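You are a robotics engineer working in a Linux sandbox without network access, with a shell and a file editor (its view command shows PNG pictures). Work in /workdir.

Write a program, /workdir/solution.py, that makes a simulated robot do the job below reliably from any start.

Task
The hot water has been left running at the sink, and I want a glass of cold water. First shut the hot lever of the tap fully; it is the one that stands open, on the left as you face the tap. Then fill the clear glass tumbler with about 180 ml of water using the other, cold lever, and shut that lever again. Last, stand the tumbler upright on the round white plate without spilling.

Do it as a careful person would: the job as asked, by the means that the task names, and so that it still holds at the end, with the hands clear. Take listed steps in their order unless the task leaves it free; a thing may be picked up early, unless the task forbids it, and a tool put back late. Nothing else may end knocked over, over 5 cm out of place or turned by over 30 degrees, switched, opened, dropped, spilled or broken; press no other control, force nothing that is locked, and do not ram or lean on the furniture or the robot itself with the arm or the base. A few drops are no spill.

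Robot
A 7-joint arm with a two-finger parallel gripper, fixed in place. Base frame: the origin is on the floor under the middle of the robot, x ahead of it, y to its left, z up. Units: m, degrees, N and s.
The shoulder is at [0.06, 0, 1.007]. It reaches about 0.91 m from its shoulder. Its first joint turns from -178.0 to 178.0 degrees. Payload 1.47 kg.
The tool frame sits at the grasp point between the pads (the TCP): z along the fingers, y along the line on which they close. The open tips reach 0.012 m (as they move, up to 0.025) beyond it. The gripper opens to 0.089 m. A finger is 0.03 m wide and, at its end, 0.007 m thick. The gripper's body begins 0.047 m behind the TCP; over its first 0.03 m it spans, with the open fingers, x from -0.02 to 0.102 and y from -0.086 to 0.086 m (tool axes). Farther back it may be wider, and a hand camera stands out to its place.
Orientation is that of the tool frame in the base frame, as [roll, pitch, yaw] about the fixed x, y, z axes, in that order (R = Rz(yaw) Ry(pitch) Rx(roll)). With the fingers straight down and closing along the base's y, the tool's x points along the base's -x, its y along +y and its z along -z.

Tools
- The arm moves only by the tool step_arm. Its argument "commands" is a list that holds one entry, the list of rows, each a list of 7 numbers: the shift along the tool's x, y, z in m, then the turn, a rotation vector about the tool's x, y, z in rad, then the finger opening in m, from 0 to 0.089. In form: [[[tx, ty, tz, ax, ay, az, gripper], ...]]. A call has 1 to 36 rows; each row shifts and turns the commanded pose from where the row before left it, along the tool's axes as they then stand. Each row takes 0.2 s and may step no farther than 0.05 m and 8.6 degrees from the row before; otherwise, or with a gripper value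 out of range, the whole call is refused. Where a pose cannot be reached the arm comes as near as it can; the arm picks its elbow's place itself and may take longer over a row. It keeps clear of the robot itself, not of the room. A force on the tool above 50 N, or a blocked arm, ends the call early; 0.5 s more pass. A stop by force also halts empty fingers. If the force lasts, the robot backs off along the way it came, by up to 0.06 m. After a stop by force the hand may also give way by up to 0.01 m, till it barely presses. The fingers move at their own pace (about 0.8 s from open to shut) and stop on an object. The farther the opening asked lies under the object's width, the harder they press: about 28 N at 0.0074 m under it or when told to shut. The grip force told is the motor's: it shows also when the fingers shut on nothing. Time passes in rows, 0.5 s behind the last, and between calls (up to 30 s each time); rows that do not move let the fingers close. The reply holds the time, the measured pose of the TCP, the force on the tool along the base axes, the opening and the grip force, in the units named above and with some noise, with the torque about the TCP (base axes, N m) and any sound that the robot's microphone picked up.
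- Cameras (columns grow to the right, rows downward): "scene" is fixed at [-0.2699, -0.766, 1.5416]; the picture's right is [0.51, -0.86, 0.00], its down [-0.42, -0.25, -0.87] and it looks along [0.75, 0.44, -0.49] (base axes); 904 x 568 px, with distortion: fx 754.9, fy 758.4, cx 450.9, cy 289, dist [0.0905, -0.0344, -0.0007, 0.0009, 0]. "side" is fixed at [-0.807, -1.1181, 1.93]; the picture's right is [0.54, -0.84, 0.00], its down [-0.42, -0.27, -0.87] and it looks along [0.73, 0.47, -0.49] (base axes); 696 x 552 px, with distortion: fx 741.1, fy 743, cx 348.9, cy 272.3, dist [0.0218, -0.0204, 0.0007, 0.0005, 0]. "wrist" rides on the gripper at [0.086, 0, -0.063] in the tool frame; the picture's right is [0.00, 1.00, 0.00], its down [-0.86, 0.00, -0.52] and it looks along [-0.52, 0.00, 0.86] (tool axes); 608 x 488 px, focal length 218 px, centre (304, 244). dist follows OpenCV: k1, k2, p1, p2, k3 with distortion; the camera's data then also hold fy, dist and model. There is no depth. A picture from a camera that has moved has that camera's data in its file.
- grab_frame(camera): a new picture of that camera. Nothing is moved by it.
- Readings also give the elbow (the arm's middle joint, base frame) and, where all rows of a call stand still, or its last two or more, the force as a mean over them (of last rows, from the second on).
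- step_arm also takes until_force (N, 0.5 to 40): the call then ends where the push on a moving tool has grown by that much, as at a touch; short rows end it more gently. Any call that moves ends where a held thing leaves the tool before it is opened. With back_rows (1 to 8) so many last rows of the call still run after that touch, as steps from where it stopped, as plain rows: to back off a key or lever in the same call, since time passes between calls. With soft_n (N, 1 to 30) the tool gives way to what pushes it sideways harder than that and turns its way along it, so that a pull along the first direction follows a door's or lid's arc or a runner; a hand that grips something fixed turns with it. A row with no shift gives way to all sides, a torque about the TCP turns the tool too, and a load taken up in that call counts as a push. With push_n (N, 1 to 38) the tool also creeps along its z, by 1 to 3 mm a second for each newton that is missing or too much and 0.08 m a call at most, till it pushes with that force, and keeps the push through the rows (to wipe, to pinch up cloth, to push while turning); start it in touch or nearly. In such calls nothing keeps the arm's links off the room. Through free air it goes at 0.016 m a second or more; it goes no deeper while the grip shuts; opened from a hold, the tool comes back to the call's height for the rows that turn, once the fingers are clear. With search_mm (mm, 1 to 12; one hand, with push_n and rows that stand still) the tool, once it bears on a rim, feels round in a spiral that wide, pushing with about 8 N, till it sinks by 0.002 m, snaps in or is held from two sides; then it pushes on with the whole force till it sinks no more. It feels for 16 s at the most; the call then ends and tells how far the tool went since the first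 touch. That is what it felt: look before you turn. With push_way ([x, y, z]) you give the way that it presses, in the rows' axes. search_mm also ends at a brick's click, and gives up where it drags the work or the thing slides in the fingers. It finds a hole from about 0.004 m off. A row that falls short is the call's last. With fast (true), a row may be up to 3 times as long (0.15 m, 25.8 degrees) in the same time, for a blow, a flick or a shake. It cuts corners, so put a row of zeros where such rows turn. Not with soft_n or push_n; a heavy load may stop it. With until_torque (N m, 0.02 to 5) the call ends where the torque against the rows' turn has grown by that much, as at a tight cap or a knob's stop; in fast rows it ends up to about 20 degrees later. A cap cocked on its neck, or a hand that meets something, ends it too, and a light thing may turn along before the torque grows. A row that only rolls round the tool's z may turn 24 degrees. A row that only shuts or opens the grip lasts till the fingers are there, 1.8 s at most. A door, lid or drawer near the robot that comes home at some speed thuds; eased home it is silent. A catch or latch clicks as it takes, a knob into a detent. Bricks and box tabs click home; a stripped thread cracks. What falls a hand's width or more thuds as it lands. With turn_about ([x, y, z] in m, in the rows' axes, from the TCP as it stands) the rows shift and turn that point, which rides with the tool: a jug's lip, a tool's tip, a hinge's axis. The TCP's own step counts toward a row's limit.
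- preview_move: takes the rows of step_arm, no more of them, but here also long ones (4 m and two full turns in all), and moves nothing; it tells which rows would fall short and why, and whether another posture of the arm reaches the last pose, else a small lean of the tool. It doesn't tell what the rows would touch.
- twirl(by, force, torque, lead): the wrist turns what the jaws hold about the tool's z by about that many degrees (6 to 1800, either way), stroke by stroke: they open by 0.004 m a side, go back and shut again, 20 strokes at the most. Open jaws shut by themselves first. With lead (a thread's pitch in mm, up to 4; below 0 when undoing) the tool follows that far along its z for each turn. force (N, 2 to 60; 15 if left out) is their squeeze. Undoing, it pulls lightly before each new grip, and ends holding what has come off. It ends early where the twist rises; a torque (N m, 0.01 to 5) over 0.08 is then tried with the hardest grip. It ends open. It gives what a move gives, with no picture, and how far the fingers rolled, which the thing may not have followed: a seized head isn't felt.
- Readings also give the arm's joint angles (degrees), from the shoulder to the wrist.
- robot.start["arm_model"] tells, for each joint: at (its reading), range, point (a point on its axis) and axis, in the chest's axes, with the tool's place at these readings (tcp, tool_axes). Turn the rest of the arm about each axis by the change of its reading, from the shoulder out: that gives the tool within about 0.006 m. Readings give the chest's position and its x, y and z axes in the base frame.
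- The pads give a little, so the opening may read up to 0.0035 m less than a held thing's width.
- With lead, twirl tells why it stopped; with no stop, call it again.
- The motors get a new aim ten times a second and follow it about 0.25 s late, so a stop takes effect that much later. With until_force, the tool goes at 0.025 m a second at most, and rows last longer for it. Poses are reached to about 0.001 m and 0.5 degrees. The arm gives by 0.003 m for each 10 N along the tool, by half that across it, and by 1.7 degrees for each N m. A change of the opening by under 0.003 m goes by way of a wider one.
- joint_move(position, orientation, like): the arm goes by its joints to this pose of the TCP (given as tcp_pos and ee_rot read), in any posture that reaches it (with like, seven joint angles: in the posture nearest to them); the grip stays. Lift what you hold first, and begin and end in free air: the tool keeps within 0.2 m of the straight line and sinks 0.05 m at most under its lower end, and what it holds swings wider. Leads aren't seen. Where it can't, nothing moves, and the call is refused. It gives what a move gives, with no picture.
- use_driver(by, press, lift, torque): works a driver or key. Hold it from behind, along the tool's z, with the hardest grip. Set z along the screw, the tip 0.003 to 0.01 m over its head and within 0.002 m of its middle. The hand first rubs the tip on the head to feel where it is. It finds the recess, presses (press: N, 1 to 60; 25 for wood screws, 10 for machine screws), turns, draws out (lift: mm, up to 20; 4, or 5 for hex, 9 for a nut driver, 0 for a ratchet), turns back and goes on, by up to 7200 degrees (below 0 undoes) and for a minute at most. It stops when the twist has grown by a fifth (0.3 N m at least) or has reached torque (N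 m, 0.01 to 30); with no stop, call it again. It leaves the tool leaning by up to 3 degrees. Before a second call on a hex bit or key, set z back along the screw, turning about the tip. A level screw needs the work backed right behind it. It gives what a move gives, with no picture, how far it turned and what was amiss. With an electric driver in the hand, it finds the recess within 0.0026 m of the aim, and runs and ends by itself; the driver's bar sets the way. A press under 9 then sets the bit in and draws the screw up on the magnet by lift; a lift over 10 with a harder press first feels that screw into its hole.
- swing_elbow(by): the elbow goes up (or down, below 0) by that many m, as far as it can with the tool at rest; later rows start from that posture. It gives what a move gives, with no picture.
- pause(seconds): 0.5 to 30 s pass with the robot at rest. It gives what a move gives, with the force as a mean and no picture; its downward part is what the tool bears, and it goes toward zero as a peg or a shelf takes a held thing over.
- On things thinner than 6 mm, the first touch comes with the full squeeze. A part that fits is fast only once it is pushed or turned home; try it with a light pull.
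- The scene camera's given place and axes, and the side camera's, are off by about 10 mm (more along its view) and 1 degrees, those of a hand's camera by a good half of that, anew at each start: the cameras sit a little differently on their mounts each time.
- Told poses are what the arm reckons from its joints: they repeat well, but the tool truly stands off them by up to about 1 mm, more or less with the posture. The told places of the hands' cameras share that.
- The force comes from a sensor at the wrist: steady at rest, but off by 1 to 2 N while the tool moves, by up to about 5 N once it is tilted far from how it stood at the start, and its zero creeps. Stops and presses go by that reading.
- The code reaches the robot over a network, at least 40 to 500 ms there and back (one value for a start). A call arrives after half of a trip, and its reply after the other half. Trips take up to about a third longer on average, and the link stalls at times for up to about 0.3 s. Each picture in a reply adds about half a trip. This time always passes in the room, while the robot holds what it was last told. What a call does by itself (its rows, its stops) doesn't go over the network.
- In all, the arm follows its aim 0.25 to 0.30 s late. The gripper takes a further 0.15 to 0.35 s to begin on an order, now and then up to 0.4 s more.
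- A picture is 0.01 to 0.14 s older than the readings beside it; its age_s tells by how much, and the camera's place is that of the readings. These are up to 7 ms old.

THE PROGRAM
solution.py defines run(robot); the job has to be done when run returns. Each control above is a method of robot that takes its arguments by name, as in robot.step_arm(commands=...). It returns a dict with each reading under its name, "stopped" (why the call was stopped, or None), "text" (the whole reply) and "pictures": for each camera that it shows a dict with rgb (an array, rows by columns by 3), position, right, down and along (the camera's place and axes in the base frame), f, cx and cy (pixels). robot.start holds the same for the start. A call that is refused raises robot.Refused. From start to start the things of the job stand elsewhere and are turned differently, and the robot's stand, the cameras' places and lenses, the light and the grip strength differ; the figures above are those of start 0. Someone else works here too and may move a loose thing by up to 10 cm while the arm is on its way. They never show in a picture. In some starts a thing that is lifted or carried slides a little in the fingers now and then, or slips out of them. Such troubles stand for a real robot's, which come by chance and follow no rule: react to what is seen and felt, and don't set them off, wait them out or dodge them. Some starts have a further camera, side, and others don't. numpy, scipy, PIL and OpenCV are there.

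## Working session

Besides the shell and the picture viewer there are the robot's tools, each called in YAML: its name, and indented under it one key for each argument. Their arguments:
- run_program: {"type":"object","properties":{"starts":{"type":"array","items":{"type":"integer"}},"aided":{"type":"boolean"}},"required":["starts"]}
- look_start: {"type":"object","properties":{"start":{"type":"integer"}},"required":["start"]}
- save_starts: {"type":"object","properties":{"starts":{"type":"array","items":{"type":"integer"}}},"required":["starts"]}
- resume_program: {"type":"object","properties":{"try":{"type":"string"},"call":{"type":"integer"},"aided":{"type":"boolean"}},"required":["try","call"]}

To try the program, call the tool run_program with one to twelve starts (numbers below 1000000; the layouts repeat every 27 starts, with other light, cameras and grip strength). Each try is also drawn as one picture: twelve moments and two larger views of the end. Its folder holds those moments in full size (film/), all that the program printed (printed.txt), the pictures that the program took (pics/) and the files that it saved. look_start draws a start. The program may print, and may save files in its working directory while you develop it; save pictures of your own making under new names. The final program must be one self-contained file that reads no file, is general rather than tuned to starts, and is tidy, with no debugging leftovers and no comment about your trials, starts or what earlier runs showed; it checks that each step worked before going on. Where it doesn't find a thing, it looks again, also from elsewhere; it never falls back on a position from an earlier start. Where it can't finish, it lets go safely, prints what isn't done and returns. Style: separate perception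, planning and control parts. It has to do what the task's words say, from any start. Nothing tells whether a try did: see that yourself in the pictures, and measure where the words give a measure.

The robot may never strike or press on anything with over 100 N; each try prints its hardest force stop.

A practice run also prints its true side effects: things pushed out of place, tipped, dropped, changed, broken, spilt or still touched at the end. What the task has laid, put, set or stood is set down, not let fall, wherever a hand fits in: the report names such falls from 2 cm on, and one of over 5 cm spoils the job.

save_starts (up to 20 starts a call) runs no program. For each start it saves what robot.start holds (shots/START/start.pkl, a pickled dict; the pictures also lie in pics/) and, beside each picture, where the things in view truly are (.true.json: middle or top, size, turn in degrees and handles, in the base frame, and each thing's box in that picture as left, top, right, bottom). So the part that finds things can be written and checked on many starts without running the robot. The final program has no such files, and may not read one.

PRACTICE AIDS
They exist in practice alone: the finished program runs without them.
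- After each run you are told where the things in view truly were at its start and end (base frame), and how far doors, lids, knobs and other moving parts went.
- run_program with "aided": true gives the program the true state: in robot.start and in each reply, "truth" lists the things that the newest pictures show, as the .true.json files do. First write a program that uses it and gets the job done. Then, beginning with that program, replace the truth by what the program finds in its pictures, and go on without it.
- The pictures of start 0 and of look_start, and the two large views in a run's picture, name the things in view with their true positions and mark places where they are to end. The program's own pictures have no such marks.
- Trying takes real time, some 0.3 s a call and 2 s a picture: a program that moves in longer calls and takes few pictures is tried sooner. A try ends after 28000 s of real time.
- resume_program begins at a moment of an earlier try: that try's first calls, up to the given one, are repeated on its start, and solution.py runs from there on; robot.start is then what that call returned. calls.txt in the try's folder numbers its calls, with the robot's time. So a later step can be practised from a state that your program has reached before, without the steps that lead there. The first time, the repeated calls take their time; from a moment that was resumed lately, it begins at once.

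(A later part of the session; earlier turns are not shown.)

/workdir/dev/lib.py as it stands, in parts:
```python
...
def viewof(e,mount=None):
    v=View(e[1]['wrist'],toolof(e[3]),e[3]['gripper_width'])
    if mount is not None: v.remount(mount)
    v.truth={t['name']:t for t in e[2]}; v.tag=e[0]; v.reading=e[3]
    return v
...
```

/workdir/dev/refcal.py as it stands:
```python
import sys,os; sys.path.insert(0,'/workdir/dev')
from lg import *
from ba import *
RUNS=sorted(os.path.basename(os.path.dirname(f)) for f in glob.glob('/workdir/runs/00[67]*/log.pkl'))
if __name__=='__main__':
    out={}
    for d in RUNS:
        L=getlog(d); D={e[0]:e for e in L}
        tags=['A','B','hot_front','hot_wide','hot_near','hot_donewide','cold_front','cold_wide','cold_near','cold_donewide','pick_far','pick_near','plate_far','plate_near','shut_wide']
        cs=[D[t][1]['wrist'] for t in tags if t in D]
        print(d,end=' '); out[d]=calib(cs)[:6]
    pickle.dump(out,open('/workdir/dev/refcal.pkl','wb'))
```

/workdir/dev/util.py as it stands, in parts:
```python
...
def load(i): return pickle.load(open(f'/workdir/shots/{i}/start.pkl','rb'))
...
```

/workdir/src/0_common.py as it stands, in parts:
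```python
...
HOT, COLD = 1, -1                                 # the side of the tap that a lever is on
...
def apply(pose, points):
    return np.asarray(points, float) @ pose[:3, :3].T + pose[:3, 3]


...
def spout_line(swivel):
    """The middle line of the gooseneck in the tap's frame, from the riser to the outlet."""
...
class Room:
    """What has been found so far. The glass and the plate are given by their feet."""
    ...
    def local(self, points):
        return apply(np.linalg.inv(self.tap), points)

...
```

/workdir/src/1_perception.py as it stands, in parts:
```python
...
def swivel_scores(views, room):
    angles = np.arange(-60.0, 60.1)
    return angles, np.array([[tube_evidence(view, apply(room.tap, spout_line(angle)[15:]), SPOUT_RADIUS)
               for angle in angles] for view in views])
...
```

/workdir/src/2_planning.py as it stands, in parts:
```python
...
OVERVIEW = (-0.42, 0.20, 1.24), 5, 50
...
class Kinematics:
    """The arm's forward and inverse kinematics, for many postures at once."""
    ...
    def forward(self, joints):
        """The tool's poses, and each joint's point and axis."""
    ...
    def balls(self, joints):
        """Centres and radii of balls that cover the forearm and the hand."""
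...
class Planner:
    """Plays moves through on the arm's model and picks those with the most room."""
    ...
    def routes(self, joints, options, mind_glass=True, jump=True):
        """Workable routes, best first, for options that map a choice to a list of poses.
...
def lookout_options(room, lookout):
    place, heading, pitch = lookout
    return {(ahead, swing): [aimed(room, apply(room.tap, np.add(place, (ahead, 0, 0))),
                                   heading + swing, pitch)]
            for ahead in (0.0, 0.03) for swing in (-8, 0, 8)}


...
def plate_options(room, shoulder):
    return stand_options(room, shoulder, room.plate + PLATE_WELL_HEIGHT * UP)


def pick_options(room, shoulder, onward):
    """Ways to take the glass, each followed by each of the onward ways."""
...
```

```bash
cd /workdir; cat src/4_job.py; cat dev/wrap.py dev/cheat.py dev/build.sh dev/lib.py
```

```text
# ======================================================================================
# Control: the job
# ======================================================================================

WANTED_ML, CLOSE_ENOUGH_ML = 180.0, 6.0
GENTLE_STREAM = 22.0        # degrees of the cold lever
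PAST_SHUT = -12.0           # a shutting stroke aims here and ends at the lever's stop
SHUT_WITHIN = 5.0           # degrees
DIP_TRANSIT = 0.8           # seconds of water that the way into the stream and out of it gives
ROWS_TO_A_LEG = 12          # the glass is looked at after so many rows of a carry


class Job:
    """The steps of the job. Each checks its result, and raises Trouble if it cannot get it."""

    def __init__(self, robot):
        self.robot, self.arm = robot, Arm(robot)
        self.kinematics = Kinematics(robot.start)
        self.mount = np.eye(4)
        self.room = self.planner = None
        self.holding = False
        self.sag = 0.0

    # ---------------------------------------------------------------- getting about

    def look(self):
        self.arm.rest()
        picture = self.robot.grab_frame(camera="wrist")["pictures"]["wrist"]
        view = View(picture, self.arm.measured(), self.arm.width())
        view.remount(self.mount)
        return view

    def reach(self, options, mind_glass):
        """Goes to the first pose of one of the options. Gives the route, or None."""
        for route in self.planner.routes(self.arm.joints(), options, mind_glass)[:8]:
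            try:
                arrived = self.arm.jump(route.poses[0], route.posture)
            except self.robot.Refused:
                continue
            if not arrived:
                raise Trouble(f"the arm was stopped on its way ({self.arm.reading['stopped']})")
            return route
        return None

    def travel(self, options, mind_glass=True):
        """Like reach, but by way of a lookout where there is no direct way."""
        for detour in (None, OVERVIEW, LEFT_OF_TAP, OVER_COUNTER):
            if detour is None or self.reach(lookout_options(self.room, detour), True):
                route = self.reach(options, mind_glass)
                if route:
                    return route
        raise Trouble("the arm finds no way there")

    def look_from(self, lookout):
        self.travel(lookout_options(self.room, lookout))
        return self.look()

    # ---------------------------------------------------------------- finding things

    def survey(self):
        """Finds the sink, the levers, the spout, the glass and the plate."""
        views = [View(picture, self.arm.measured(), self.arm.width()) if camera == "wrist"
                 else View(picture) for camera, picture in self.robot.start["pictures"].items()]
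        self.room = room = Room(self.search_sink(views))
        self.planner = Planner(self.kinematics, room)
        views.append(self.look_from(OVERVIEW))
        room.tap = find_sink(views)[0]
        views = [view for view in views if view.tool is not None]
        self.calibrate(views, (12, 8, 5, 3))
        views.append(self.look_from(LEFT_OF_TAP))
        views.append(self.look_from(RIGHT_OF_TAP))
        self.calibrate(views, (5, 3, 2))
        room.swivel = find_swivel(views[-3:], room)
        room.levers = {side: find_lever(views[-2:], room, side) for side in (HOT, COLD)}
        room.glass = room.home = find_glass(views[-3], room)
        room.plate = find_plate(views[-3], room)

    def search_sink(self, views):
        """The tap's frame, roughly. While it is in doubt the hand turns to look elsewhere."""
        tap, lead = find_sink(views)
        roll = -np.sign(self.arm.joints()[-1]) * (self.kinematics.axes[-1] @ self.kinematics.tool[:3, 2])
        for _ in range(3):
            if lead > 1.12:
                break
            self.arm.go(self.arm.command @ pose_of(rotation=turn(np.sign(roll) * np.radians(55) * UP)))
            views.append(self.look())
            tap, lead = find_sink(views)
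        if lead <= 1.12:
            raise Trouble("the sink is nowhere to be seen")
        return tap

    def calibrate(self, views, reaches):
        self.room.tap, self.mount, support = fit_sink(views, self.room.tap, self.mount, reaches)
        print("      sink", round(support, 2))
        if support < 0.5:
            raise Trouble("the sink does not look as expected")

    def search(self, find, name):
        """Looks for a loose thing from one place after another."""
        for lookout in (OVERVIEW, OVER_COUNTER, LEFT_OF_TAP, RIGHT_OF_TAP):
            place = find(self.look_from(lookout), self.room)
            if place is not None:
                return place
        raise Trouble(f"{name} is nowhere to be seen standing on the counter")

    def watch_plate(self, view):
        place = find_plate(view, self.room, self.room.plate)
        if place is not None:
            self.room.plate = place

    # ---------------------------------------------------------------- the levers

    def turn_lever(self, side, end):
        """Takes a lever by its handle, turns it to that angle or to its stop, and lets go."""
        arm, room = self.arm, self.room
        start = room.levers[side]
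        route = self.travel(lever_options(room, side, start, end))
        _, wide, near, on_handle = route.poses[:4]
        arm.opening = ROUND_LEVER
        arm.go(wide, near)
        if arm.move(on_handle, until_force=6):
            arm.grip(SHUT, soft_n=3)
            arm.command = arm.measured()
            aside = (arm.command - on_handle)[:3, 3] @ room.tap[:3, 1] * room.tap[:3, 1]
            print("      gripped", arm.width(), room.local(arm.command[:3, 3]) - room.local(on_handle[:3, 3]), gap(arm.command, on_handle), arm.reading["ft_force"])
            if ROD_RADII[0] < arm.width() < 3 * ROD_RADII[1]:
                room.levers[side] = max(start, end)
                stroke = lever_stroke(room, side, start, end, route.choice, int(abs(end - start) / 4) + 2)
                arm.follow([shifted(pose, aside) for pose in stroke[1:]], until_force=20)
                print("      stroke", lever_angle_at(room, arm.measured()), arm.reading["ft_force"], arm.reading["stopped"])
                if end < 0:
                    self.press_home()
            arm.grip(ROUND_LEVER)
        arm.rest()
        arm.go(*lever_standoffs(room, side, arm.command)[::-1])

    def press_home(self):
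        """Pushes the held lever at its stop, until it gives no farther."""
        onward = self.room.tap[:3, 0]
        for _ in range(3):
            before = self.arm.measured()
            self.arm.move(shifted(self.arm.command, 0.008 * onward), speed=0.01, until_force=16)
            print("      press", lever_angle_at(self.room, self.arm.measured()), self.arm.reading["ft_force"], self.arm.reading["stopped"])
            if (self.arm.measured() - before)[:3, 3] @ onward < 0.0005:
                return

    def set_lever(self, side, end, done):
        """Turns a lever until the picture shows an angle that will do."""
        for _ in range(3):
            self.turn_lever(side, end)
            self.room.levers[side] = find_lever([self.look_from(RIGHT_OF_TAP)], self.room, side)
            print("      lever", side, self.room.levers[side])
            if done(self.room.levers[side]):
                return
        raise Trouble(f"the lever stays at {self.room.levers[side]:.0f} degrees")

    def shut_lever(self, side):
        self.set_lever(side, PAST_SHUT, lambda angle: angle < SHUT_WITHIN)

    # ---------------------------------------------------------------- the glass

    def close_in(self, heading):
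        """Brings the open fingers round the glass, looking as they come.

        Tells whether that worked; it does not if the glass has been moved meanwhile.
        """
        arm, room = self.arm, self.room
        for stage in (0, 1):
            arm.go(glass_standoffs(glass_pose(room, room.glass, heading))[stage])
            expected, room.glass = room.glass, find_glass(self.look(), room, room.glass, self.raised())
            if room.glass is None or np.linalg.norm(room.glass - expected) > (0.02, 0.008)[stage]:
                return False
        if not arm.move(glass_pose(room, room.glass, heading), until_force=4):
            return False
        glass = find_held_glass(self.look())
        return glass is not None and np.linalg.norm(glass[:3, 3] - room.glass) < 0.008

    def raised(self):
        return self.room.glass[2] - self.room.worktop()

    def take_glass(self, onward):
        """Grips the glass from the side. Gives the choice among the onward ways that suits."""
        arm, room = self.arm, self.room
        for _ in range(5):
            if room.glass is None:
                room.glass = self.search(find_glass, "the glass")
            options = pick_options(room, self.kinematics.shoulder, onward)
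            heading, choice = self.travel(options, mind_glass=False).choice
            arm.opening = OPEN
            if self.close_in(heading):
                arm.grip(ON_GLASS)
                if self.grips_glass():
                    self.holding, self.sag = True, 0.0
                    return choice
            self.withdraw()
        raise Trouble("the glass cannot be gripped")

    def grips_glass(self):
        return self.arm.width() > ON_GLASS + 0.008

    def withdraw(self):
        """Opens the fingers and takes them up and away from wherever the glass may be."""
        arm = self.arm
        self.holding = False
        if arm.opening != OPEN:
            arm.grip(OPEN)
        height = self.room.worktop() + GLASS_HEIGHT + 0.055
        arm.go(shifted(arm.command, max(height - arm.command[2, 3], 0) * UP), speed=0.08)

    def check_hold(self):
        """Looks how the glass hangs in the fingers. Gives the view and the glass's pose."""
        view = self.look()
        if not self.grips_glass():
            self.withdraw()
            self.room.glass = None
            return view, None
        glass = find_held_glass(view)
        if glass is None:
            raise Trouble("the glass hangs askew in the fingers")
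        sag = held_foot(view.tool)[2] - glass[2, 3]
        print("      hold", round(sag, 4), np.degrees(glass[:2, 2]).round(1), self.room.local(glass[:3, 3]).round(3), self.arm.reading["mean force"])
        self.sag = sag if sag > 0.004 else 0.0
        return view, glass

    def bring(self, ways):
        """Carries the glass to the first pose of one of the ways, and gives that way.

        It takes the glass first, and anew whenever it has slid or slipped.
        """
        arm, room, choice = self.arm, self.room, None
        for _ in range(40):
            options = ways(room, self.kinematics.shoulder)
            if not self.holding:
                choice = self.take_glass(options)
                arm.go(lifted(arm.command), speed=0.04)
            elif choice is None:
                routes = self.planner.routes(arm.joints(), options, mind_glass=False, jump=False)
                if not routes:
                    raise Trouble("the arm finds no way for the glass")
                choice = routes[0].choice
            view, glass = self.check_hold()
            if glass is None:
                continue
            self.watch_plate(view)
            if self.sag and can_stand(room, glass[:3, 3]):
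                self.set_down(glass, np.r_[glass[:2, 3], room.worktop()])
                continue
            way = ways(room, self.kinematics.shoulder)[choice]
            poses = carry_poses(room, arm.command, way[0], self.sag)
            if gap(arm.command, poses[0])[0] > 0.002:
                arm.go(poses[0], speed=0.04)
            if gap(poses[0], poses[-1])[0] < 0.005:
                return way, glass
            arm.follow(poses[1:ROWS_TO_A_LEG + 1], until_force=2.5)
            print("      leg", arm.reading["time_s"], arm.reading["stopped"])
        raise Trouble("the glass does not get there")

    def set_down(self, glass, foot):
        """Lowers the glass, which is at that pose, until it stands at foot; then lets go."""
        arm = self.arm
        pose = shifted(arm.command, foot - held_foot(arm.command) + self.sag * UP)
        arm.go(shifted(pose, 0.006 * UP), speed=0.04)
        arm.rest()
        if arm.move(shifted(pose, -0.008 * UP), speed=0.012, until_force=3):
            raise Trouble("there is nothing under the glass to stand it on")
        print("      down", (arm.measured() - pose)[:3, 3].round(4))
        arm.grip(OPEN)
        self.holding = False
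        self.room.glass = foot
        arm.rest()
        far, near = glass_standoffs(arm.command)
        arm.go(near, speed=0.06)
        arm.go(far)

    def stand(self, ways):
        """Stands the glass at the end of one of the ways, and sees that it stands."""
        way, glass = self.bring(ways)
        self.set_down(glass, held_foot(way[1]))
        view = self.look()
        self.watch_plate(view)
        self.room.glass = find_glass(view, self.room, self.room.glass, self.raised())

    def dip(self, ready, under, seconds):
        """Holds the glass in the stream for about that long. Gives the time it really took."""
        arm = self.arm
        ready, under = (shifted(pose, self.sag * UP) for pose in (ready, under))
        rows = int(np.clip(round((seconds - DIP_TRANSIT) / ROW_TIME), 0, MOST_ROWS - 10))
        arm.follow(arm.glide(arm.command, [under], 0.1) + [under] * rows
                   + arm.glide(under, [ready], 0.1))
        return DIP_TRANSIT + rows * ROW_TIME

    def fill(self):
        """Dips the glass in the stream, reading the level each time, till it holds enough."""
        volume, seconds, spent = 0.0, 3.0, 0.0
        way, _ = self.bring(stream_options)
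        for _ in range(8):
            spent += self.dip(*way, seconds)
            view, glass = self.check_hold()
            if glass is None:
                raise Trouble("the glass has slipped into the sink")
            volume = water_volume(view, glass)
            print("      volume", spent, volume)
            if volume is None:
                raise Trouble("no water shows in the glass")
            missing = WANTED_ML - volume
            if missing < CLOSE_ENOUGH_ML:
                print(f"The glass holds {volume:.0f} ml.")
                return
            seconds = (missing if missing < 60 else missing - 30) * spent / volume
        raise Trouble(f"the glass holds only {volume:.0f} ml")

    # ---------------------------------------------------------------- the steps

    def shut_hot(self):
        self.shut_lever(HOT)

    def fill_glass(self):
        room = self.room
        if room.plate is None:
            room.plate = self.search(find_plate, "the plate")
        if room.glass is None:
            room.glass = room.home = self.search(find_glass, "the glass")
        self.set_lever(COLD, GENTLE_STREAM, lambda angle: abs(angle - GENTLE_STREAM) < 8)
        self.fill()
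        self.stand(parking_options)

    def shut_cold(self):
        self.shut_lever(COLD)

    def serve(self):
        room = self.room
        for _ in range(3):
            self.stand(plate_options)
            if room.glass is not None and np.linalg.norm(room.glass - room.plate) < 0.025:
                self.look_from(OVERVIEW)
                return
        raise Trouble("the glass does not stand in the middle of the plate")

    def make_safe(self):
        """Puts the glass down, shuts what may be running and takes the hand away."""


def run(robot):
    job = Job(robot)
    steps = [("find the things", job.survey), ("shut the hot lever", job.shut_hot),
             ("fill the glass", job.fill_glass), ("shut the cold lever", job.shut_cold),
             ("stand the glass on the plate", job.serve)]
    for number, (name, step) in enumerate(steps):
        try:
            step()
        except (Trouble, robot.Refused) as trouble:
            print(f"Could not {name}: {trouble}.")
            job.make_safe()
            print("Not done:", "; ".join(name for name, _ in steps[number:]))
            return
    print("Done.")

# ---- development wrapper
import pickle, sys, time, traceback
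np.set_printoptions(precision=4, suppress=True, linewidth=200)
_run = run
class _Logged:
    def __init__(s, robot):
        s.r = robot; s.start = robot.start; s.Refused = robot.Refused; s.last = robot.start; s.T = {}
        s.log = [('start', robot.start['pictures'], robot.start.get('truth', []), robot.start, None)]; s.note(robot.start)
    def note(s, r):
        for t in r.get('truth', []): s.T[t['name']] = t
    def __getattr__(s, n):
        def f(**k):
            try: r = getattr(s.r, n)(**k)
            except s.Refused as e: print('   refused', n, e); raise
            s.note(r)
            if n == 'grab_frame':
                fr = sys._getframe(2); names = []
                while fr and len(names) < 2:
                    if fr.f_code.co_name not in ('look_from', '<lambda>', '<listcomp>', '<dictcomp>'): names.append(fr.f_code.co_name)
                    fr = fr.f_back
                tag = f'{len(s.log)}_{names[0]}'; job = sys._getframe(1).f_locals.get('self')
                s.log.append((tag, r['pictures'], r.get('truth', []), {a: b for a, b in s.last.items() if a != 'pictures'}, job and (job.mount, job.room and dict(vars(job.room)))))
                print(tag, s.last['time_s'], np.round(s.last['joint angles']).astype(int), [(t['name'][:4], t.get('now', t.get('centre')), t.get('tilt')) for t in r.get('truth', []) if t['name'] in ('hot tap', 'cold tap', 'tumbler')])
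            elif 'tcp_pos' in r: s.last = r
            return r
        return f
def run(robot):
    global _L
    _L = L = _Logged(robot); t0 = time.process_time()
    try: _run(L)
    finally:
        print('cpu', time.process_time() - t0, 'time', L.last['time_s']); pickle.dump(L.log, open('log.pkl', 'wb'))
_fl = find_lever
def find_lever(views, room, side):
    t = _L.T.get('hot tap' if side == HOT else 'cold tap', {}).get('now', 0.0); print('      lever seen', _fl(views, room, side), 'true', t); return t
_fs = find_swivel
def find_swivel(views, room):
    print('      swivel seen', _fs(views, room)); return 0.0
cd /workdir; cat src/0_common.py src/1_perception.py src/2_planning.py src/3_arm.py src/4_job.py "$@" > solution.py; python3 -m pyflakes solution.py 2>/dev/null; python3 -c "import ast;ast.parse(open('solution.py').read())"
import sys; sys.path.insert(0,'/workdir/dev')
from refcal import getlog,RUNS,load,truth,frame_from,mont,pickle,glob
for f in ('0_common','1_perception','2_planning'): exec(open(f'/workdir/src/{f}.py').read())
np.set_printoptions(precision=4,suppress=True,linewidth=200)
CAL=pickle.load(open('/workdir/dev/refcal.pkl','rb'))
def toolof(r): return pose_of(r['tcp_pos'],Rotation.from_euler('xyz',r['ee_rot'],degrees=True).as_matrix())
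def viewof(e,mount=None):
    v=View(e[1]['wrist'],toolof(e[3]),e[3]['gripper_width'])
    if mount is not None: v.remount(mount)
    v.truth={t['name']:t for t in e[2]}; v.tag=e[0]; v.reading=e[3]
    return v
def refmount(d): x=CAL[d]; return pose_of(x[:3],turn(x[3:6]))
def vec(M): return np.r_[M[:3,3]*1000,np.degrees(Rotation.from_matrix(M[:3,:3]).as_rotvec())].round(2)
def run_of(d):
    L=getlog(d); return {e[0]:e for e in L},frame_from({t['name']:t for t in L[0][2]})
def draw(v,pts,scale=2,col=(0,255,0),im=None):
    if im is None: im=cv2.resize(v.lens['rgb'][...,::-1].copy(),None,fx=scale,fy=scale,interpolation=cv2.INTER_CUBIC)
    for p in pts: cv2.circle(im,tuple(np.round((p+.5)*scale-.5).astype(int).tolist()),1,col,-1)
    return im
def plot(series,xr,yr,size=(600,300),title='',dots=False):
    im=np.full((size[1],size[0],3),255,np.uint8); cols=[(0,0,0),(200,0,0),(0,150,0),(0,0,220),(200,0,200),(0,150,200),(150,150,0),(120,120,120)]
    f=lambda x,y: np.stack([(np.asarray(x)-xr[0])/(xr[1]-xr[0])*size[0],size[1]-(np.asarray(y)-yr[0])/(yr[1]-yr[0])*size[1]],-1).astype(np.int32)
    cv2.polylines(im,[f(xr,[0,0])],False,(200,200,200))
    for i,(x,y) in enumerate(series):
        if dots:
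            for p in f(x,y): cv2.circle(im,tuple(p.tolist()),2,cols[i%8],-1)
        else: cv2.polylines(im,[f(x,y)],False,cols[i%8],1,cv2.LINE_AA)
    cv2.putText(im,title,(5,15),0,.5,(0,0,0)); cv2.rectangle(im,(0,0),(size[0]-1,size[1]-1),(0,0,0)); return im
def nominal(tool):
    a=level_ahead(tool); return pose_of(tool[:3,3]+GRASP_SHORT*a-GRASP_HEIGHT*UP)
```

```bash
cd /workdir; ls runs; cat runs/009_start24/printed.txt | cut -c1-220; sed -n 1,200p runs/009_start24/calls.txt | cut -c1-160 | awk 'NR>=85'
```

```text
003_start1
004_start1
005_start1
006_start16
006_start3
007_start0
007_start11
007_start13
007_start2
007_start20
007_start22
007_start24
007_start5
007_start7
007_start9
008_start7
009_start24
009_start7
   refused joint_move it found no way there; nothing moved
   refused joint_move it found no way there; nothing moved
   refused joint_move it found no way there; nothing moved
   refused joint_move it found no way there; nothing moved
   refused joint_move it found no way there; nothing moved
1_survey 8.1 [-41 -51  16 127   8  63   6] [('hot ', 60.0, None), ('tumb', [0.622, 0.0, 0.96], 0)]
      sink 0.93
2_survey 14.0 [-22 -10  14 120 -67  48  93] [('hot ', 60.0, None), ('tumb', [0.622, 0.0, 0.96], 0), ('cold', 0.0, None)]
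3_survey 19.6 [ 11 -50 -78 128 -11  17 -45] [('hot ', 60.0, None), ('tumb', [0.622, 0.0, 0.96], 0), ('cold', 0.0, None)]
      sink 0.95
      swivel seen 0.0
      lever seen 54.0 true 60.0
      lever seen 2.0 true 0.0
      glass 1.0 [1.]
      plate 1.0 [1.]
      gripped 0.0131 [-0.0003  0.      0.0003] (np.float64(0.0004125486417113472), np.float64(0.2273081564557072)) [0.5, -0.1, -0.4]
      stroke -6.938883532209541 [-1.8, 0.1, 1.1] stopped in row 19: the force on the tool changed by as much as was asked; the commanded pose now lies on the row's line, as far along as the tool got
      press -6.938883532209541 [-3.9, 1.0, 0.4] stopped in row 5: the force on the tool changed by as much as was asked; the commanded pose now lies on the row's line, as far along as the tool got
4_set_lever 53.4 [ 17 -71 -77 124 -53  28 -16] [('hot ', -0.0, None), ('tumb', [0.622, 0.0, 0.96], 0), ('cold', 0.0, None)]
      lever seen 2.0 true -0.0
      lever 1 -0.0
      gripped 0.0127 [ 0.0005 -0.0012  0.0002] (np.float64(0.0012798936007939225), np.float64(0.1772609589521902)) [0.0, -2.4, -0.1]
      stroke 21.272234251482242 [2.0, -6.7, -0.6] None
5_set_lever 78.8 [-68  -8  -9 125  78  34 -98] [('hot ', -0.0, None), ('tumb', [0.622, 0.0, 0.96], 0), ('cold', 20.9, None)]
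      lever seen 20.0 true 20.9
      lever -1 20.9
6_close_in 88.0 [ 75 -59 -84 120  12  46 -85] [('hot ', -0.0, None), ('tumb', [0.622, 0.0, 0.96], 0)]
      glass 0.93 [1.]
7_close_in 91.6 [ 80 -63 -92 124  10  38 -91] [('hot ', -0.0, None), ('tumb', [0.622, 0.0, 0.96], 0)]
      glass 0.81 [1.]
8_close_in 96.9 [ 89 -63 -93 123  10  30 -89] [('hot ', -0.0, None), ('tumb', [0.622, 0.0, 0.96], 0)]
9_check_hold 102.1 [ 89 -62 -92 123  11  31 -88] [('hot ', -0.0, None), ('tumb', [0.623, 0.0, 0.972], 0)]
      hold 0.0016 [-0.1 -0.8] [-0.346  0.433  0.924] [-0.21, -0.15, -2.81]
      plate 0.46 [0.31]
      leg 107.4 None
10_check_hold 108.7 [ 68 -61 -85 138  12  20 -86] [('hot ', -0.0, None), ('tumb', [0.571, -0.08, 0.972], 0)]
      hold 0.0012 [ 0.1 -0.9] [-0.326  0.34   0.925] [-0.16, -0.28, -2.99]
      plate 1.0 [0.86]
      leg 113.9 None
11_check_hold 115.2 [ 49 -62 -80 148  13  12 -84] [('hot ', -0.0, None), ('tumb', [0.519, -0.16, 0.972], 0), ('cold', 20.9, None)]
      hold 0.0016 [-0.1 -0.9] [-0.306  0.247  0.925] [-0.17, -0.26, -3.09]
      plate 1.0 [1.]
      leg 120.4 None
12_check_hold 121.8 [ 34 -62 -78 153  14   6 -82] [('hot ', -0.0, None), ('tumb', [0.467, -0.241, 0.972], 0), ('cold', 20.9, None)]
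      hold 0.0014 [-1.8 -0.4] [-0.285  0.154  0.925] [0.12, -0.47, -2.95]
      plate 1.0 [1.]
      leg 127.0 None
13_check_hold 128.3 [ 24 -62 -77 155  14  -2 -80] [('hot ', -0.0, None), ('tumb', [0.415, -0.322, 0.972], 0), ('cold', 20.9, None)]
      hold 0.0017 [-1.7  0. ] [-0.264  0.059  0.924] [0.25, -0.46, -3.16]
      plate 1.0 [1.]
      leg 133.2 None
14_check_hold 134.5 [ 20 -60 -78 154  15 -10 -77] [('hot ', -0.0, None), ('tumb', [0.367, -0.395, 0.972], 0), ('cold', 20.9, None)]
      hold 0.0015 [-1.7  0.2] [-0.246 -0.027  0.925] [0.14, -0.39, -3.45]
      plate 0.99 [0.81]
15_check_hold 141.0 [ 20 -60 -79 154  14 -10 -76] [('hot ', -0.0, None), ('tumb', [0.367, -0.395, 0.972], 0), ('cold', 20.9, None)]
      hold 0.0016 [-1.7  0. ] [-0.246 -0.028  0.925] [0.09, -0.45, -3.57]
      volume 3.0 46.405182114819496
16_check_hold 150.4 [ 20 -60 -79 154  13 -10 -75] [('hot ', -0.0, None), ('tumb', [0.367, -0.395, 0.973], 0), ('cold', 20.9, None)]
      hold 0.0016 [-1.7 -0.2] [-0.247 -0.027  0.925] [0.21, -0.75, -4.48]
      volume 9.0 147.2038089327615
17_check_hold 155.9 [ 20 -60 -79 154  12 -10 -74] [('hot ', -0.0, None), ('tumb', [0.366, -0.395, 0.973], 0), ('cold', 20.9, None)]
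      hold 0.0017 [-1.7 -0.2] [-0.247 -0.028  0.925] [0.17, -0.5, -4.99]
      volume 11.0 177.61505940840343
The glass holds 178 ml.
18_check_hold 157.7 [ 20 -60 -79 154  12 -10 -74] [('hot ', -0.0, None), ('tumb', [0.366, -0.395, 0.973], 0), ('cold', 20.9, None)]
      hold 0.0017 [-1.7 -0.3] [-0.247 -0.027  0.925] [0.13, -0.56, -4.92]
      plate 0.99 [0.81]
      leg 162.9 None
19_check_hold 164.2 [ 25 -61 -77 157  10  -7 -74] [('hot ', -0.0, None), ('tumb', [0.419, -0.315, 0.972], 0), ('cold', 20.9, None)]
      hold 0.0015 [-1.2 -0. ] [-0.266  0.066  0.925] [-0.09, -0.41, -4.87]
      plate 1.0 [1.]
      leg 169.5 None
20_check_hold 170.8 [ 35 -62 -77 157   9  -4 -75] [('hot ', -0.0, None), ('tumb', [0.47, -0.234, 0.972], 0), ('cold', 20.9, None)]
      hold 0.0015 [-1.3 -0.3] [-0.287  0.16   0.924] [-0.32, -0.47, -4.77]
      plate 1.0 [1.]
      leg 176.0 None
21_check_hold 177.3 [ 50 -62 -80 154   8  -2 -75] [('hot ', -0.0, None), ('tumb', [0.523, -0.154, 0.971], 0), ('cold', 20.9, None)]
      hold 0.0017 [-0.4 -1.1] [-0.308  0.254  0.924] [-0.29, -0.53, -4.74]
      plate 1.0 [1.]
      leg 182.5 None
22_check_hold 183.8 [ 68 -62 -84 146   7   1 -76] [('hot ', -0.0, None), ('tumb', [0.574, -0.074, 0.971], 0)]
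      hold 0.0014 [-0.3 -0.8] [-0.328  0.347  0.924] [-0.24, -0.45, -4.92]
      plate 1.0 [1.]
      leg 188.8 None
23_check_hold 190.1 [ 85 -62 -88 136   6   7 -77] [('hot ', -0.0, None), ('tumb', [0.622, 0.0, 0.97], 0)]
      hold 0.0015 [-0.1 -0.9] [-0.347  0.433  0.923] [-0.53, -0.25, -4.75]
      plate 0.81 [0.56]
      down [ 0.0005 -0.0003  0.0001]
24_stand 203.5 [ 65 -62 -76 138   5  23 -73] [('hot ', -0.0, None), ('tumb', [0.623, 0.0, 0.96], 0)]
      plate 1.0 [1.]
      glass 0.89 [0.99]
      gripped 0.0127 [ 0.0004 -0.0009  0.0003] (np.float64(0.0010453453796433305), np.float64(0.3860252507372785)) [0.0, -3.1, -0.6]
      stroke -2.557980890267972 [1.3, -1.4, -0.1] stopped in row 9: the force on the tool changed by as much as was asked; the commanded pose now lies on the row's line, as far along as the tool got
      press -2.6198743483259697 [-1.5, 4.3, -0.1] stopped in row 5: the force on the tool changed by as much as was asked; the commanded pose now lies on the row's line, as far along as the tool got
25_set_lever 232.5 [ -83    0    3  116   76   44 -100] [('hot ', -0.0, None), ('tumb', [0.623, 0.0, 0.96], 0), ('cold', -0.0, None)]
      lever seen 45.0 true -0.0
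      lever -1 -0.0
   refused joint_move it found no way there; nothing moved
   refused joint_move it found no way there; nothing moved
   refused joint_move it found no way there; nothing moved
   refused joint_move it found no way there; nothing moved
26_close_in 249.2 [ 19  -7  10 131 -80  65 119] [('hot ', -0.0, None), ('tumb', [0.623, 0.0, 0.96], 0)]
      glass 0.93 [1.]
27_close_in 252.9 [ 17   2   9 133 -88  63 131] [('hot ', -0.0, None), ('tumb', [0.623, 0.0, 0.96], 0)]
      glass 0.78 [0.87]
28_close_in 258.3 [ 13   6   5 128 -94  57 130] [('hot ', -0.0, None), ('tumb', [0.623, 0.0, 0.96], 0)]
29_check_hold 263.4 [ 13   5   5 128 -93  57 128] [('hot ', -0.0, None), ('tumb', [0.623, 0.0, 0.972], 0)]
      hold 0.001 [-0.3  0.4] [-0.345  0.431  0.924] [0.16, -0.65, -5.08]
      plate 1.0 [1.]
      leg 268.7 None
30_check_hold 270.0 [  7  15   0 113 -98  47 124] [('hot ', -0.0, None), ('tumb', [0.708, -0.044, 0.98], 0)]
      hold 0.001 [-0.1  0.1] [-0.254  0.46   0.933] [-0.07, -0.29, -5.19]
      plate 0.93 [0.91]
      leg 275.4 None
31_check_hold 276.6 [  2  28  -2  93 -96  37 115] [('hot ', -0.0, None), ('tumb', [0.794, -0.087, 0.992], 0)]
      hold 0.0012 [-0.1  0.2] [-0.163  0.49   0.944] [-0.21, -0.33, -4.95]
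      plate 0.78 [0.5]
      leg 280.6 None
32_check_hold 281.9 [ -2  39  -1  77 -93  32 107] [('hot ', -0.0, None), ('tumb', [0.85, -0.116, 0.992], 0)]
      hold 0.0011 [-0.3  0.2] [-0.103  0.509  0.945] [0.03, -0.43, -5.0]
      plate 0.3 [0.29]
      down [ 0.0003 -0.0002 -0.0004]
33_stand 296.4 [  3  23  -1  94 -92  37 109] [('hot ', -0.0, None), ('tumb', [0.85, -0.116, 0.966], 0)]
      plate 0.94 [0.66]
      glass 1.0 [1.]
34_serve 300.7 [ 19 -38 -14 118 -41  76  56] [('hot ', -0.0, None), ('tumb', [0.85, -0.116, 0.966], 0)]
Done.
cpu 17.880230257 time 300.7
85 188.8 s step_arm
86 190.1 s pause
87 190.4 s grab_frame
88 191.7 s step_arm
89 193.0 s pause
90 195.2 s step_arm
91 196.8 s step_arm
92 198.1 s pause
93 200.5 s step_arm
94 202.2 s step_arm
95 203.5 s pause
96 203.8 s grab_frame
97 208.4 s joint_move
98 212.1 s step_arm
99 215.0 s step_arm
100 216.8 s step_arm
101 219.5 s step_arm
102 221.4 s step_arm
103 223.5 s step_arm
104 224.8 s pause
105 229.3 s step_arm
106 231.1 s joint_move
107 232.5 s pause
108 232.8 s grab_frame
109 240.6 s joint_move
110 246.3 s joint_move
111 247.9 s step_arm
112 249.2 s pause
113 249.6 s grab_frame
114 251.6 s step_arm
115 252.9 s pause
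116 253.2 s grab_frame
117 257.0 s step_arm
118 258.3 s pause
119 258.7 s grab_frame
120 260.7 s step_arm
121 262.1 s step_arm
122 263.4 s pause
123 263.7 s grab_frame
124 268.7 s step_arm
125 270.0 s pause
126 270.3 s grab_frame
127 275.4 s step_arm
128 276.6 s pause
129 276.9 s grab_frame
130 280.6 s step_arm
131 281.9 s pause
132 282.2 s grab_frame
133 284.2 s step_arm
134 285.5 s pause
135 287.7 s step_arm
136 289.6 s step_arm
137 290.9 s pause
138 293.4 s step_arm
139 295.1 s step_arm
140 296.4 s pause
141 296.7 s grab_frame
142 299.4 s joint_move
143 300.7 s pause
144 301.0 s grab_frame
```

```bash
cd /workdir; cat dev/t_j.py; cat dev/lg.py; python3 - <<'E'
import pickle
L=pickle.load(open('runs/009_start24/log.pkl','rb'))
for t in L[0][2]: print(t)
print([e[0] for e in L])
E
```

```text
from lib import *
L=pickle.load(open('/workdir/runs/009_start24/log.pkl','rb')); D={e[0]:e for e in L}
K=Kinematics(L[0][3]); r=D['25_set_lever'][4][1]; room=Room(**r)
a=np.array(D['25_set_lever'][3]['joint angles']); b=np.array(D['26_close_in'][3]['joint angles'])
tr=a+np.linspace(0,1,21)[:,None]*(b-a); T=K.forward(tr)[0]; C,R=K.balls(tr); sp=spout_line(0)
for t,c in zip(T,C):
    d=np.linalg.norm(room.local(c)[:,None]-sp,axis=-1).min(1)-R-.01
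    f=apply(t,[[0,.05,.01],[0,-.05,.01],[0,.08,-.04],[0,-.08,-.04]]); df=np.linalg.norm(room.local(f)[:,None]-sp,axis=-1).min(1)-.01
    print(room.local(t[:3,3]),d.min().round(3),d.argmin(),df.round(3))
import sys,pickle,glob; sys.path.insert(0,'/workdir/dev')
from util import *
def getlog(d): return pickle.load(open(glob.glob(f'/workdir/runs/{d}/log.pkl')[0],'rb'))
if __name__=='__main__':
    ims=[]
    for a in sys.argv[3:]:
        d,tags=a.split(':'); L={e[0]:e for e in getlog(d)}
        for t in tags.split(','):
            p=list(L[t][1].values())[0]; im=cv2.resize(p['rgb'][...,::-1].copy(),(608,488)); cv2.putText(im,d[4:]+' '+t,(5,25),0,0.7,(0,255,0),2); ims.append(im)
    sc=float(sys.argv[2]); cv2.imwrite('/workdir/v/p.png',mont(ims,int(sys.argv[1]),int(608*sc),int(488*sc)))
{'name': 'hot tap', 'centre': [0.595, -0.493, 0.977], 'handles': [[0.574, -0.459, 0.999]], 'moves': 'turns', 'axis': [-0.71, -0.71, 0.0], 'pivot': [0.592, -0.521, 0.966], 'now': 60.0, 'shut_open': [0.0, 85.0]}
{'name': 'tumbler', 'centre': [0.622, 0.0, 0.96], 'size': [0.08, 0.078, 0.092], 'yaw': -45.0, 'tilt': 0, 'foot_top_z': [0.914, 1.006]}
{'name': 'plate', 'top': [0.851, -0.117, 0.92], 'size': [0.117, 0.117], 'yaw': 128.0}
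['start', '1_survey', '2_survey', '3_survey', '4_set_lever', '5_set_lever', '6_close_in', '7_close_in', '8_close_in', '9_check_hold', '10_check_hold', '11_check_hold', '12_check_hold', '13_check_hold', '14_check_hold', '15_check_hold', '16_check_hold', '17_check_hold', '18_check_hold', '19_check_hold', '20_check_hold', '21_check_hold', '22_check_hold', '23_check_hold', '24_stand', '25_set_lever', '26_close_in', '27_close_in', '28_close_in', '29_check_hold', '30_check_hold', '31_check_hold', '32_check_hold', '33_stand', '34_serve']
```

```bash
cd /workdir/dev; cat > t_j2.py <<'E'
from lib import *
L=pickle.load(open('/workdir/runs/009_start24/log.pkl','rb')); D={e[0]:e for e in L}
K=Kinematics(L[0][3]); r=D['25_set_lever'][4][1]; room=Room(**r); P=Planner(K,room)
room.levers[COLD]=0
a=np.array(D['25_set_lever'][3]['joint angles'])
def clear(a,b):
    tr=a+np.linspace(0,1,81)[:,None]*(b-a); T=K.forward(tr)[0]; C,R=K.balls(tr); sp=spout_line(0)
    d=np.linalg.norm(room.local(C)[:,:,None]-sp,axis=-1).min(2)-R-.01
    f=np.array([apply(t,[[0,.05,.01],[0,-.05,.01],[0,.08,-.04],[0,-.08,-.04]]) for t in T]); df=np.linalg.norm(room.local(f)[:,:,None]-sp,axis=-1).min(2)-.01
    return d.min().round(3),np.unravel_index(d.argmin(),d.shape),df.min().round(3)
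opts=pick_options(room,K.shoulder,plate_options(room,K.shoulder))
R=P.routes(a,opts,False); print(len(R))
for r in R[:8]: print('pick',r.posture.round(0),round(r.cost,2),clear(a,r.posture))
R=P.routes(a,lookout_options(room,OVERVIEW),True); print(len(R))
for r in R[:8]:
    print('over',r.posture.round(0),round(r.cost,2),clear(a,r.posture))
    R2=P.routes(r.posture,opts,False)
    print('    then',R2[0].posture.round(0),clear(r.posture,R2[0].posture))
print(np.round(D['26_close_in'][3]['joint angles']))
a=np.array(D['33_stand'][3]['joint angles']); b=np.array(D['34_serve'][3]['joint angles']); print(clear(a,b))
m=D['34_serve'][4][0]
for t in ('3_survey','25_set_lever','26_close_in','27_close_in','29_check_hold','30_check_hold','34_serve'):
    v=viewof(D[t],m); an,sc=swivel_scores([v],room); print(t,an[sc[0].argmax()],sc[0].max().round(2))
E
python3 t_j2.py; ls ../runs/009_start24/film
```

```text
0
24
over [-66. -56.  26. 124.  30.  68. -12.] 0.99 (np.float64(0.09), (np.int64(20), np.int64(9)), np.float64(0.039))
    then [ -38.    7.    5.  114.   71.   82. -120.] (np.float64(0.079), (np.int64(80), np.int64(13)), np.float64(0.226))
over [-67. -56.  26. 124.  31.  69. -13.] 1.03 (np.float64(0.091), (np.int64(20), np.int64(9)), np.float64(0.04))
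    then [ -38.    7.    5.  114.   71.   82. -120.] (np.float64(0.079), (np.int64(80), np.int64(13)), np.float64(0.226))
over [-66. -56.  28. 124.  25.  68.  -2.] 1.1 (np.float64(0.087), (np.int64(25), np.int64(7)), np.float64(0.036))
    then [ -38.    7.    5.  114.   71.   82. -120.] (np.float64(0.079), (np.int64(80), np.int64(13)), np.float64(0.227))
over [-66. -56.  28. 123.  26.  68.  -2.] 1.12 (np.float64(0.088), (np.int64(20), np.int64(9)), np.float64(0.037))
    then [ -38.    7.    5.  114.   71.   82. -120.] (np.float64(0.079), (np.int64(80), np.int64(13)), np.float64(0.227))
over [-69. -57.  29. 123.  28.  69.  -4.] 1.26 (np.float64(0.091), (np.int64(19), np.int64(9)), np.float64(0.04))
    then [ -38.    7.    5.  114.   71.   82. -120.] (np.float64(0.079), (np.int64(80), np.int64(13)), np.float64(0.227))
over [-80. -62.  29. 123.  42.  75. -21.] 1.46 (np.float64(0.108), (np.int64(19), np.int64(9)), np.float64(0.057))
    then [ -49.    8.   17.  114.   70.   80. -120.] (np.float64(0.079), (np.int64(80), np.int64(13)), np.float64(0.22))
over [-83. -63.  29. 123.  44.  78. -23.] 1.53 (np.float64(0.113), (np.int64(18), np.int64(9)), np.float64(0.062))
    then [ -38.    7.    5.  114.   71.   82. -120.] (np.float64(0.079), (np.int64(78), np.int64(13)), np.float64(0.225))
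over [-71. -53.  31. 121.  28.  66.  -4.] 1.55 (np.float64(0.087), (np.int64(21), np.int64(9)), np.float64(0.036))
    then [ -38.    7.    5.  114.   71.   82. -120.] (np.float64(0.079), (np.int64(80), np.int64(13)), np.float64(0.212))
[ 19.  -7.  10. 131. -80.  65. 119.]
(np.float64(0.288), (np.int64(76), np.int64(8)), np.float64(0.249))
3_survey 45.0 0.21
25_set_lever 48.0 0.27
26_close_in -49.0 0.13
27_close_in -60.0 0.0
29_check_hold -60.0 0.0
30_check_hold -60.0 0.0
34_serve -35.0 0.32
00_0s.png
01_18s.png
02_39s.png
03_57s.png
04_76s.png
05_96s.png
06_120s.png
07_149s.png
08_183s.png
09_215s.png
10_261s.png
11_301s.png
```

```bash
cd /workdir; cat > solution.py <<'E'
def run(robot):
    s = robot.start
    print(s['joint angles'], s['tcp_pos'], s['ee_rot'], s['text'])
E
```

```text
(no output)
```

resume_program:
  try: "009_start24"
  call: 109

```text
start 24: the program ran to its end; ended at 235 s after 0 calls; force stops 0; side effects: sink tap spout was changed; picture: runs/010_start24/film.png
truly, at the start (base frame, m): hot tap middle [0.595, -0.493, 0.977], turned to 60.0 degrees (shut 0.0, open 85.0); tumbler middle [0.622, 0.0, 0.96], turned -45.0 degrees; plate top [0.851, -0.117, 0.92], turned 128.0 degrees
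truly, at the end (base frame, m): hot tap middle [0.608, -0.505, 0.987], turned to -0.0 degrees (shut 0.0, open 85.0); tumbler middle [0.622, 0.0, 0.96], turned -60.0 degrees; plate top [0.851, -0.117, 0.92], turned 128.0 degrees; twin lever tap spout middle [0.512, -0.482, 1.141], turned to -8.1 degrees (shut 0.0, open 60.0)
truly, parts that move: hot tap turns from 0 (shut) to 85 (open) degrees: 60 at the start, 0 to 60 on the way, -0 at the end; twin lever tap spout turns from 0 (shut) to 60 (open) degrees: 0 at the start, -8.1 to 0 on the way, -8.1 at the end; cold tap turns from 0 (shut) to 85 (open) degrees: 0 at the start, 0 to 20.7 on the way, -0 at the end; lamp switch slides from 0 (shut) to 3 (open) mm: -0 at the start, -0 to -0 on the way, -0 at the end
[-34.7, -46.3, 15.2, 124.5, -1.5, 62.6, 19.8] [0.4078, -0.1117, 1.2402] [-179.7, -39.9, -40.0] time_s: 234.5
tcp_pos: [0.4078, -0.1117, 1.2402]
ee_rot: [-179.7, -39.9, -40.0]
ft_force: [-0.1, -0.7, -0.7]
ft_torque: [0.03, -0.07, 0.06]
gripper_width: 0.0405
grip_force: 0.1
joint angles: [-34.7, -46.3, 15.2, 124.5, -1.5, 62.6, 19.8]
elbow: [-0.077, 0.112, 1.2461]
chest position: [0.0001, -0.0001, 1.0069]
chest axes: [[1.0, 0.0, 0.0], [0.0, 1.0, 0.0], [0.0, 0.0, 1.0]]
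```

```bash
cd /workdir/dev; cat >> t_j2.py <<'E'
print('----')
a=np.array(D['25_set_lever'][3]['joint angles']); b=np.array([-34.7, -46.3, 15.2, 124.5, -1.5, 62.6, 19.8]); print(clear(a,b))
R=P.routes(a,lookout_options(room,OVERVIEW),True)
for r in R: print(r.choice,r.posture.round(0),round(r.cost,2),clear(a,r.posture))
tr=a+np.linspace(0,1,21)[:,None]*(b-a); T=K.forward(tr)[0]
for t in T: print(room.local(t[:3,3]), (room.tap[:3,:3].T@t[:3,2]).round(2),(room.tap[:3,:3].T@t[:3,0]).round(2))
E
python3 t_j2.py | sed -n '/----/,$p'
```

```text
----
(np.float64(0.051), (np.int64(30), np.int64(8)), np.float64(0.008))
(0.0, 8) [-66. -56.  26. 124.  30.  68. -12.] 0.99 (np.float64(0.09), (np.int64(20), np.int64(9)), np.float64(0.039))
(0.0, 8) [-67. -56.  26. 124.  31.  69. -13.] 1.03 (np.float64(0.091), (np.int64(20), np.int64(9)), np.float64(0.04))
(0.0, 0) [-66. -56.  28. 124.  25.  68.  -2.] 1.1 (np.float64(0.087), (np.int64(25), np.int64(7)), np.float64(0.036))
(0.0, 0) [-66. -56.  28. 123.  26.  68.  -2.] 1.12 (np.float64(0.088), (np.int64(20), np.int64(9)), np.float64(0.037))
(0.0, 0) [-69. -57.  29. 123.  28.  69.  -4.] 1.26 (np.float64(0.091), (np.int64(19), np.int64(9)), np.float64(0.04))
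(0.0, 8) [-80. -62.  29. 123.  42.  75. -21.] 1.46 (np.float64(0.108), (np.int64(19), np.int64(9)), np.float64(0.057))
(0.0, 8) [-83. -63.  29. 123.  44.  78. -23.] 1.53 (np.float64(0.113), (np.int64(18), np.int64(9)), np.float64(0.062))
(0.03, 0) [-71. -53.  31. 121.  28.  66.  -4.] 1.55 (np.float64(0.087), (np.int64(21), np.int64(9)), np.float64(0.036))
(0.0, -8) [-71. -58.  32. 122.  25.  70.   5.] 1.58 (np.float64(0.092), (np.int64(19), np.int64(9)), np.float64(0.04))
(0.0, -8) [-72. -58.  32. 122.  25.  70.   4.] 1.64 (np.float64(0.093), (np.int64(19), np.int64(9)), np.float64(0.041))
(0.0, 0) [-83. -64.  31. 122.  40.  76. -13.] 1.88 (np.float64(0.111), (np.int64(18), np.int64(9)), np.float64(0.06))
(0.0, 0) [-84. -65.  31. 122.  41.  77. -14.] 1.88 (np.float64(0.113), (np.int64(18), np.int64(9)), np.float64(0.062))
(0.03, -8) [-74. -54.  34. 120.  25.  67.   5.] 1.97 (np.float64(0.088), (np.int64(21), np.int64(9)), np.float64(0.037))
(0.03, 8) [-87. -60.  32. 120.  46.  75. -24.] 1.97 (np.float64(0.112), (np.int64(19), np.int64(9)), np.float64(0.06))
(0.03, 8) [-80. -56.  31. 121.  41.  71. -21.] 2.04 (np.float64(0.102), (np.int64(20), np.int64(9)), np.float64(0.051))
(0.03, -8) [-75. -54.  34. 119.  26.  67.   4.] 2.06 (np.float64(0.089), (np.int64(21), np.int64(9)), np.float64(0.038))
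(0.0, -8) [-79. -62.  33. 121.  32.  73.  -1.] 2.17 (np.float64(0.103), (np.int64(18), np.int64(9)), np.float64(0.052))
(0.0, -8) [-86. -66.  33. 120.  38.  77.  -5.] 2.27 (np.float64(0.114), (np.int64(17), np.int64(9)), np.float64(0.063))
(0.0, -8) [-85. -65.  33. 120.  37.  77.  -5.] 2.3 (np.float64(0.112), (np.int64(17), np.int64(9)), np.float64(0.061))
(0.03, 0) [-88. -61.  34. 120.  43.  74. -15.] 2.4 (np.float64(0.112), (np.int64(19), np.int64(9)), np.float64(0.061))
(0.03, 0) [-84. -59.  34. 120.  39.  72. -13.] 2.52 (np.float64(0.105), (np.int64(20), np.int64(9)), np.float64(0.054))
(0.03, -8) [-81. -57.  35. 119.  31.  70.  -0.] 2.68 (np.float64(0.099), (np.int64(20), np.int64(9)), np.float64(0.047))
(0.03, -8) [-87. -61.  36. 118.  37.  73.  -5.] 2.85 (np.float64(0.109), (np.int64(19), np.int64(9)), np.float64(0.057))
(0.03, -8) [-89. -62.  36. 118.  39.  75.  -6.] 2.9 (np.float64(0.112), (np.int64(18), np.int64(9)), np.float64(0.061))
[-0.1996 -0.2106  1.0897] [ 0.85  0.23 -0.47] [0.46 0.12 0.88]
[-0.1955 -0.1746  1.1019] [ 0.82  0.28 -0.5 ] [0.48 0.12 0.87]
[-0.1943 -0.1393  1.1131] [ 0.79  0.32 -0.52] [0.51 0.13 0.85]
[-0.1958 -0.105   1.1233] [ 0.76  0.35 -0.55] [0.54 0.13 0.83]
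[-0.1998 -0.0719  1.1327] [ 0.72  0.38 -0.57] [0.57 0.14 0.81]
[-0.206  -0.0402  1.1412] [ 0.69  0.4  -0.6 ] [0.6  0.15 0.79]
[-0.2143 -0.0103  1.149 ] [ 0.65  0.41 -0.63] [0.63 0.17 0.76]
[-0.2243  0.0178  1.1562] [ 0.62  0.42 -0.66] [0.66 0.18 0.73]
[-0.2359  0.0439  1.1628] [ 0.59  0.41 -0.69] [0.69 0.19 0.7 ]
[-0.2488  0.068   1.169 ] [ 0.57  0.4  -0.72] [0.71 0.2  0.67]
[-0.2627  0.0899  1.1748] [ 0.55  0.39 -0.74] [0.73 0.21 0.65]
[-0.2775  0.1098  1.1805] [ 0.53  0.36 -0.77] [0.75 0.21 0.62]
[-0.2928  0.1274  1.186 ] [ 0.52  0.34 -0.78] [0.77 0.22 0.6 ]
[-0.3086  0.143   1.1916] [ 0.52  0.31 -0.8 ] [0.78 0.21 0.59]
[-0.3246  0.1566  1.1974] [ 0.52  0.27 -0.81] [0.79 0.2  0.57]
[-0.3408  0.1682  1.2033] [ 0.52  0.24 -0.82] [0.8  0.19 0.57]
[-0.3569  0.178   1.2097] [ 0.54  0.2  -0.82] [0.8  0.18 0.57]
[-0.3729  0.186   1.2165] [ 0.56  0.16 -0.81] [0.8  0.15 0.58]
[-0.3887  0.1923  1.2238] [ 0.58  0.13 -0.8 ] [0.79 0.13 0.59]
[-0.4044  0.1971  1.2317] [ 0.61  0.09 -0.79] [0.78 0.1  0.61]
[-0.4198  0.2005  1.2403] [ 0.64  0.06 -0.77] [0.76 0.07 0.64]
```

```bash
cd /workdir; for d in runs/00[3-9]* runs/010*; do echo $d $(stat -c '%y' $d/film.png | cut -c12-19) $(ls -l --time-style=+%T $d/pics 2>/dev/null| sed -n 2p | awk '{print $6}') $(tail -1 $d/calls.txt); done; ls -l --time-style=+%T solution.py src dev/build.sh; du -sh runs; df -h . | tail -1
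```

```text
runs/003_start1 00:00:00 00:00:00 31 142.8 s grab_frame
runs/004_start1 00:00:00 00:00:00 63 113.0 s pause
runs/005_start1 00:00:00 00:00:00 132 295.7 s pause
runs/006_start16 00:00:00 00:00:00 144 233.7 s grab_frame
runs/006_start3 00:00:00 00:00:00 147 244.5 s grab_frame
runs/007_start0 00:00:00 00:00:00 144 280.9 s grab_frame
runs/007_start11 00:00:00 00:00:00 147 245.9 s grab_frame
runs/007_start13 00:00:00 00:00:00 147 237.8 s grab_frame
runs/007_start2 00:00:00 00:00:00 71 105.1 s pause
runs/007_start20 00:00:00 00:00:00 147 246.0 s grab_frame
runs/007_start22 00:00:00 00:00:00 149 224.1 s grab_frame
runs/007_start24 00:00:00 00:00:00 146 268.3 s grab_frame
runs/007_start5 00:00:00 00:00:00 160 294.4 s grab_frame
runs/007_start7 00:00:00 00:00:00 158 257.0 s grab_frame
runs/007_start9 00:00:00 00:00:00 150 278.0 s grab_frame
runs/008_start7 00:00:00 00:00:00 85 114.4 s grab_frame
runs/009_start24 00:00:00 00:00:00 144 301.0 s grab_frame
runs/009_start7 00:00:00 00:00:00 214 353.4 s grab_frame
runs/010_start24 00:00:00 109 234.5 s joint_move
-rw-r--r-- 1 agent agent  224 20:00:54 dev/build.sh
-rw-r--r-- 1 agent agent  103 20:38:20 solution.py

src:
total 72
-rw-r--r-- 1 agent agent  4758 20:00:54 0_common.py
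-rw-r--r-- 1 agent agent 21021 20:00:54 1_perception.py
-rw-r--r-- 1 agent agent 16597 20:00:54 2_planning.py
-rw-r--r-- 1 agent agent  3347 20:00:54 3_arm.py
-rw-r--r-- 1 agent agent 16147 20:00:54 4_job.py
909M	runs
/dev/vda        252G  2.6G   79G   4% /
```

```bash
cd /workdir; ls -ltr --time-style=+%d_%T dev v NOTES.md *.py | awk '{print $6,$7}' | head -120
```

```text
23_19:57:46 NOTES.md
23_20:38:20 solution.py
 
 
 
23_15:45:11 m_scene0.png
23_15:45:11 m_scene1.png
23_15:45:11 m_wrist0.png
23_15:45:11 m_wrist1.png
23_15:46:32 c.png
23_15:56:25 top.png
23_19:53:59 p.png
 
 
 
23_15:48:32 util.py
23_15:49:03 kin.py
23_15:49:39 e1.py
23_15:55:48 pm.py
23_15:56:22 ba.py
23_15:57:37 e2.py
23_16:22:00 base.py
23_16:22:00 e3.py
23_17:18:25 plantest.py
23_17:20:10 collect.py
23_19:13:24 lg.py
23_19:15:24 slip1.py
23_19:32:36 top.py
23_19:33:28 refcal.py
23_19:34:08 refcal.pkl
23_19:34:25 avg.py
23_19:39:06 t_coarse.py
23_19:40:54 t_fit.py
23_19:41:30 t_ov.py
23_19:42:47 mkcal.py
23_19:43:51 t_ov2.py
23_19:44:30 tune.py
23_19:44:48 best.pkl
23_19:46:30 fit.pkl
23_19:47:02 t_glass.py
23_19:49:11 lib.py
23_19:51:50 lv.npy
23_19:53:03 t_held.py
23_19:53:08 t_lev.py
23_19:53:59 t_z.py
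23_20:00:54 wrap.py
23_20:00:54 cheat.py
23_20:00:54 build.sh
23_20:36:17 t_j.py
23_21:00:31 t_j2.py
```

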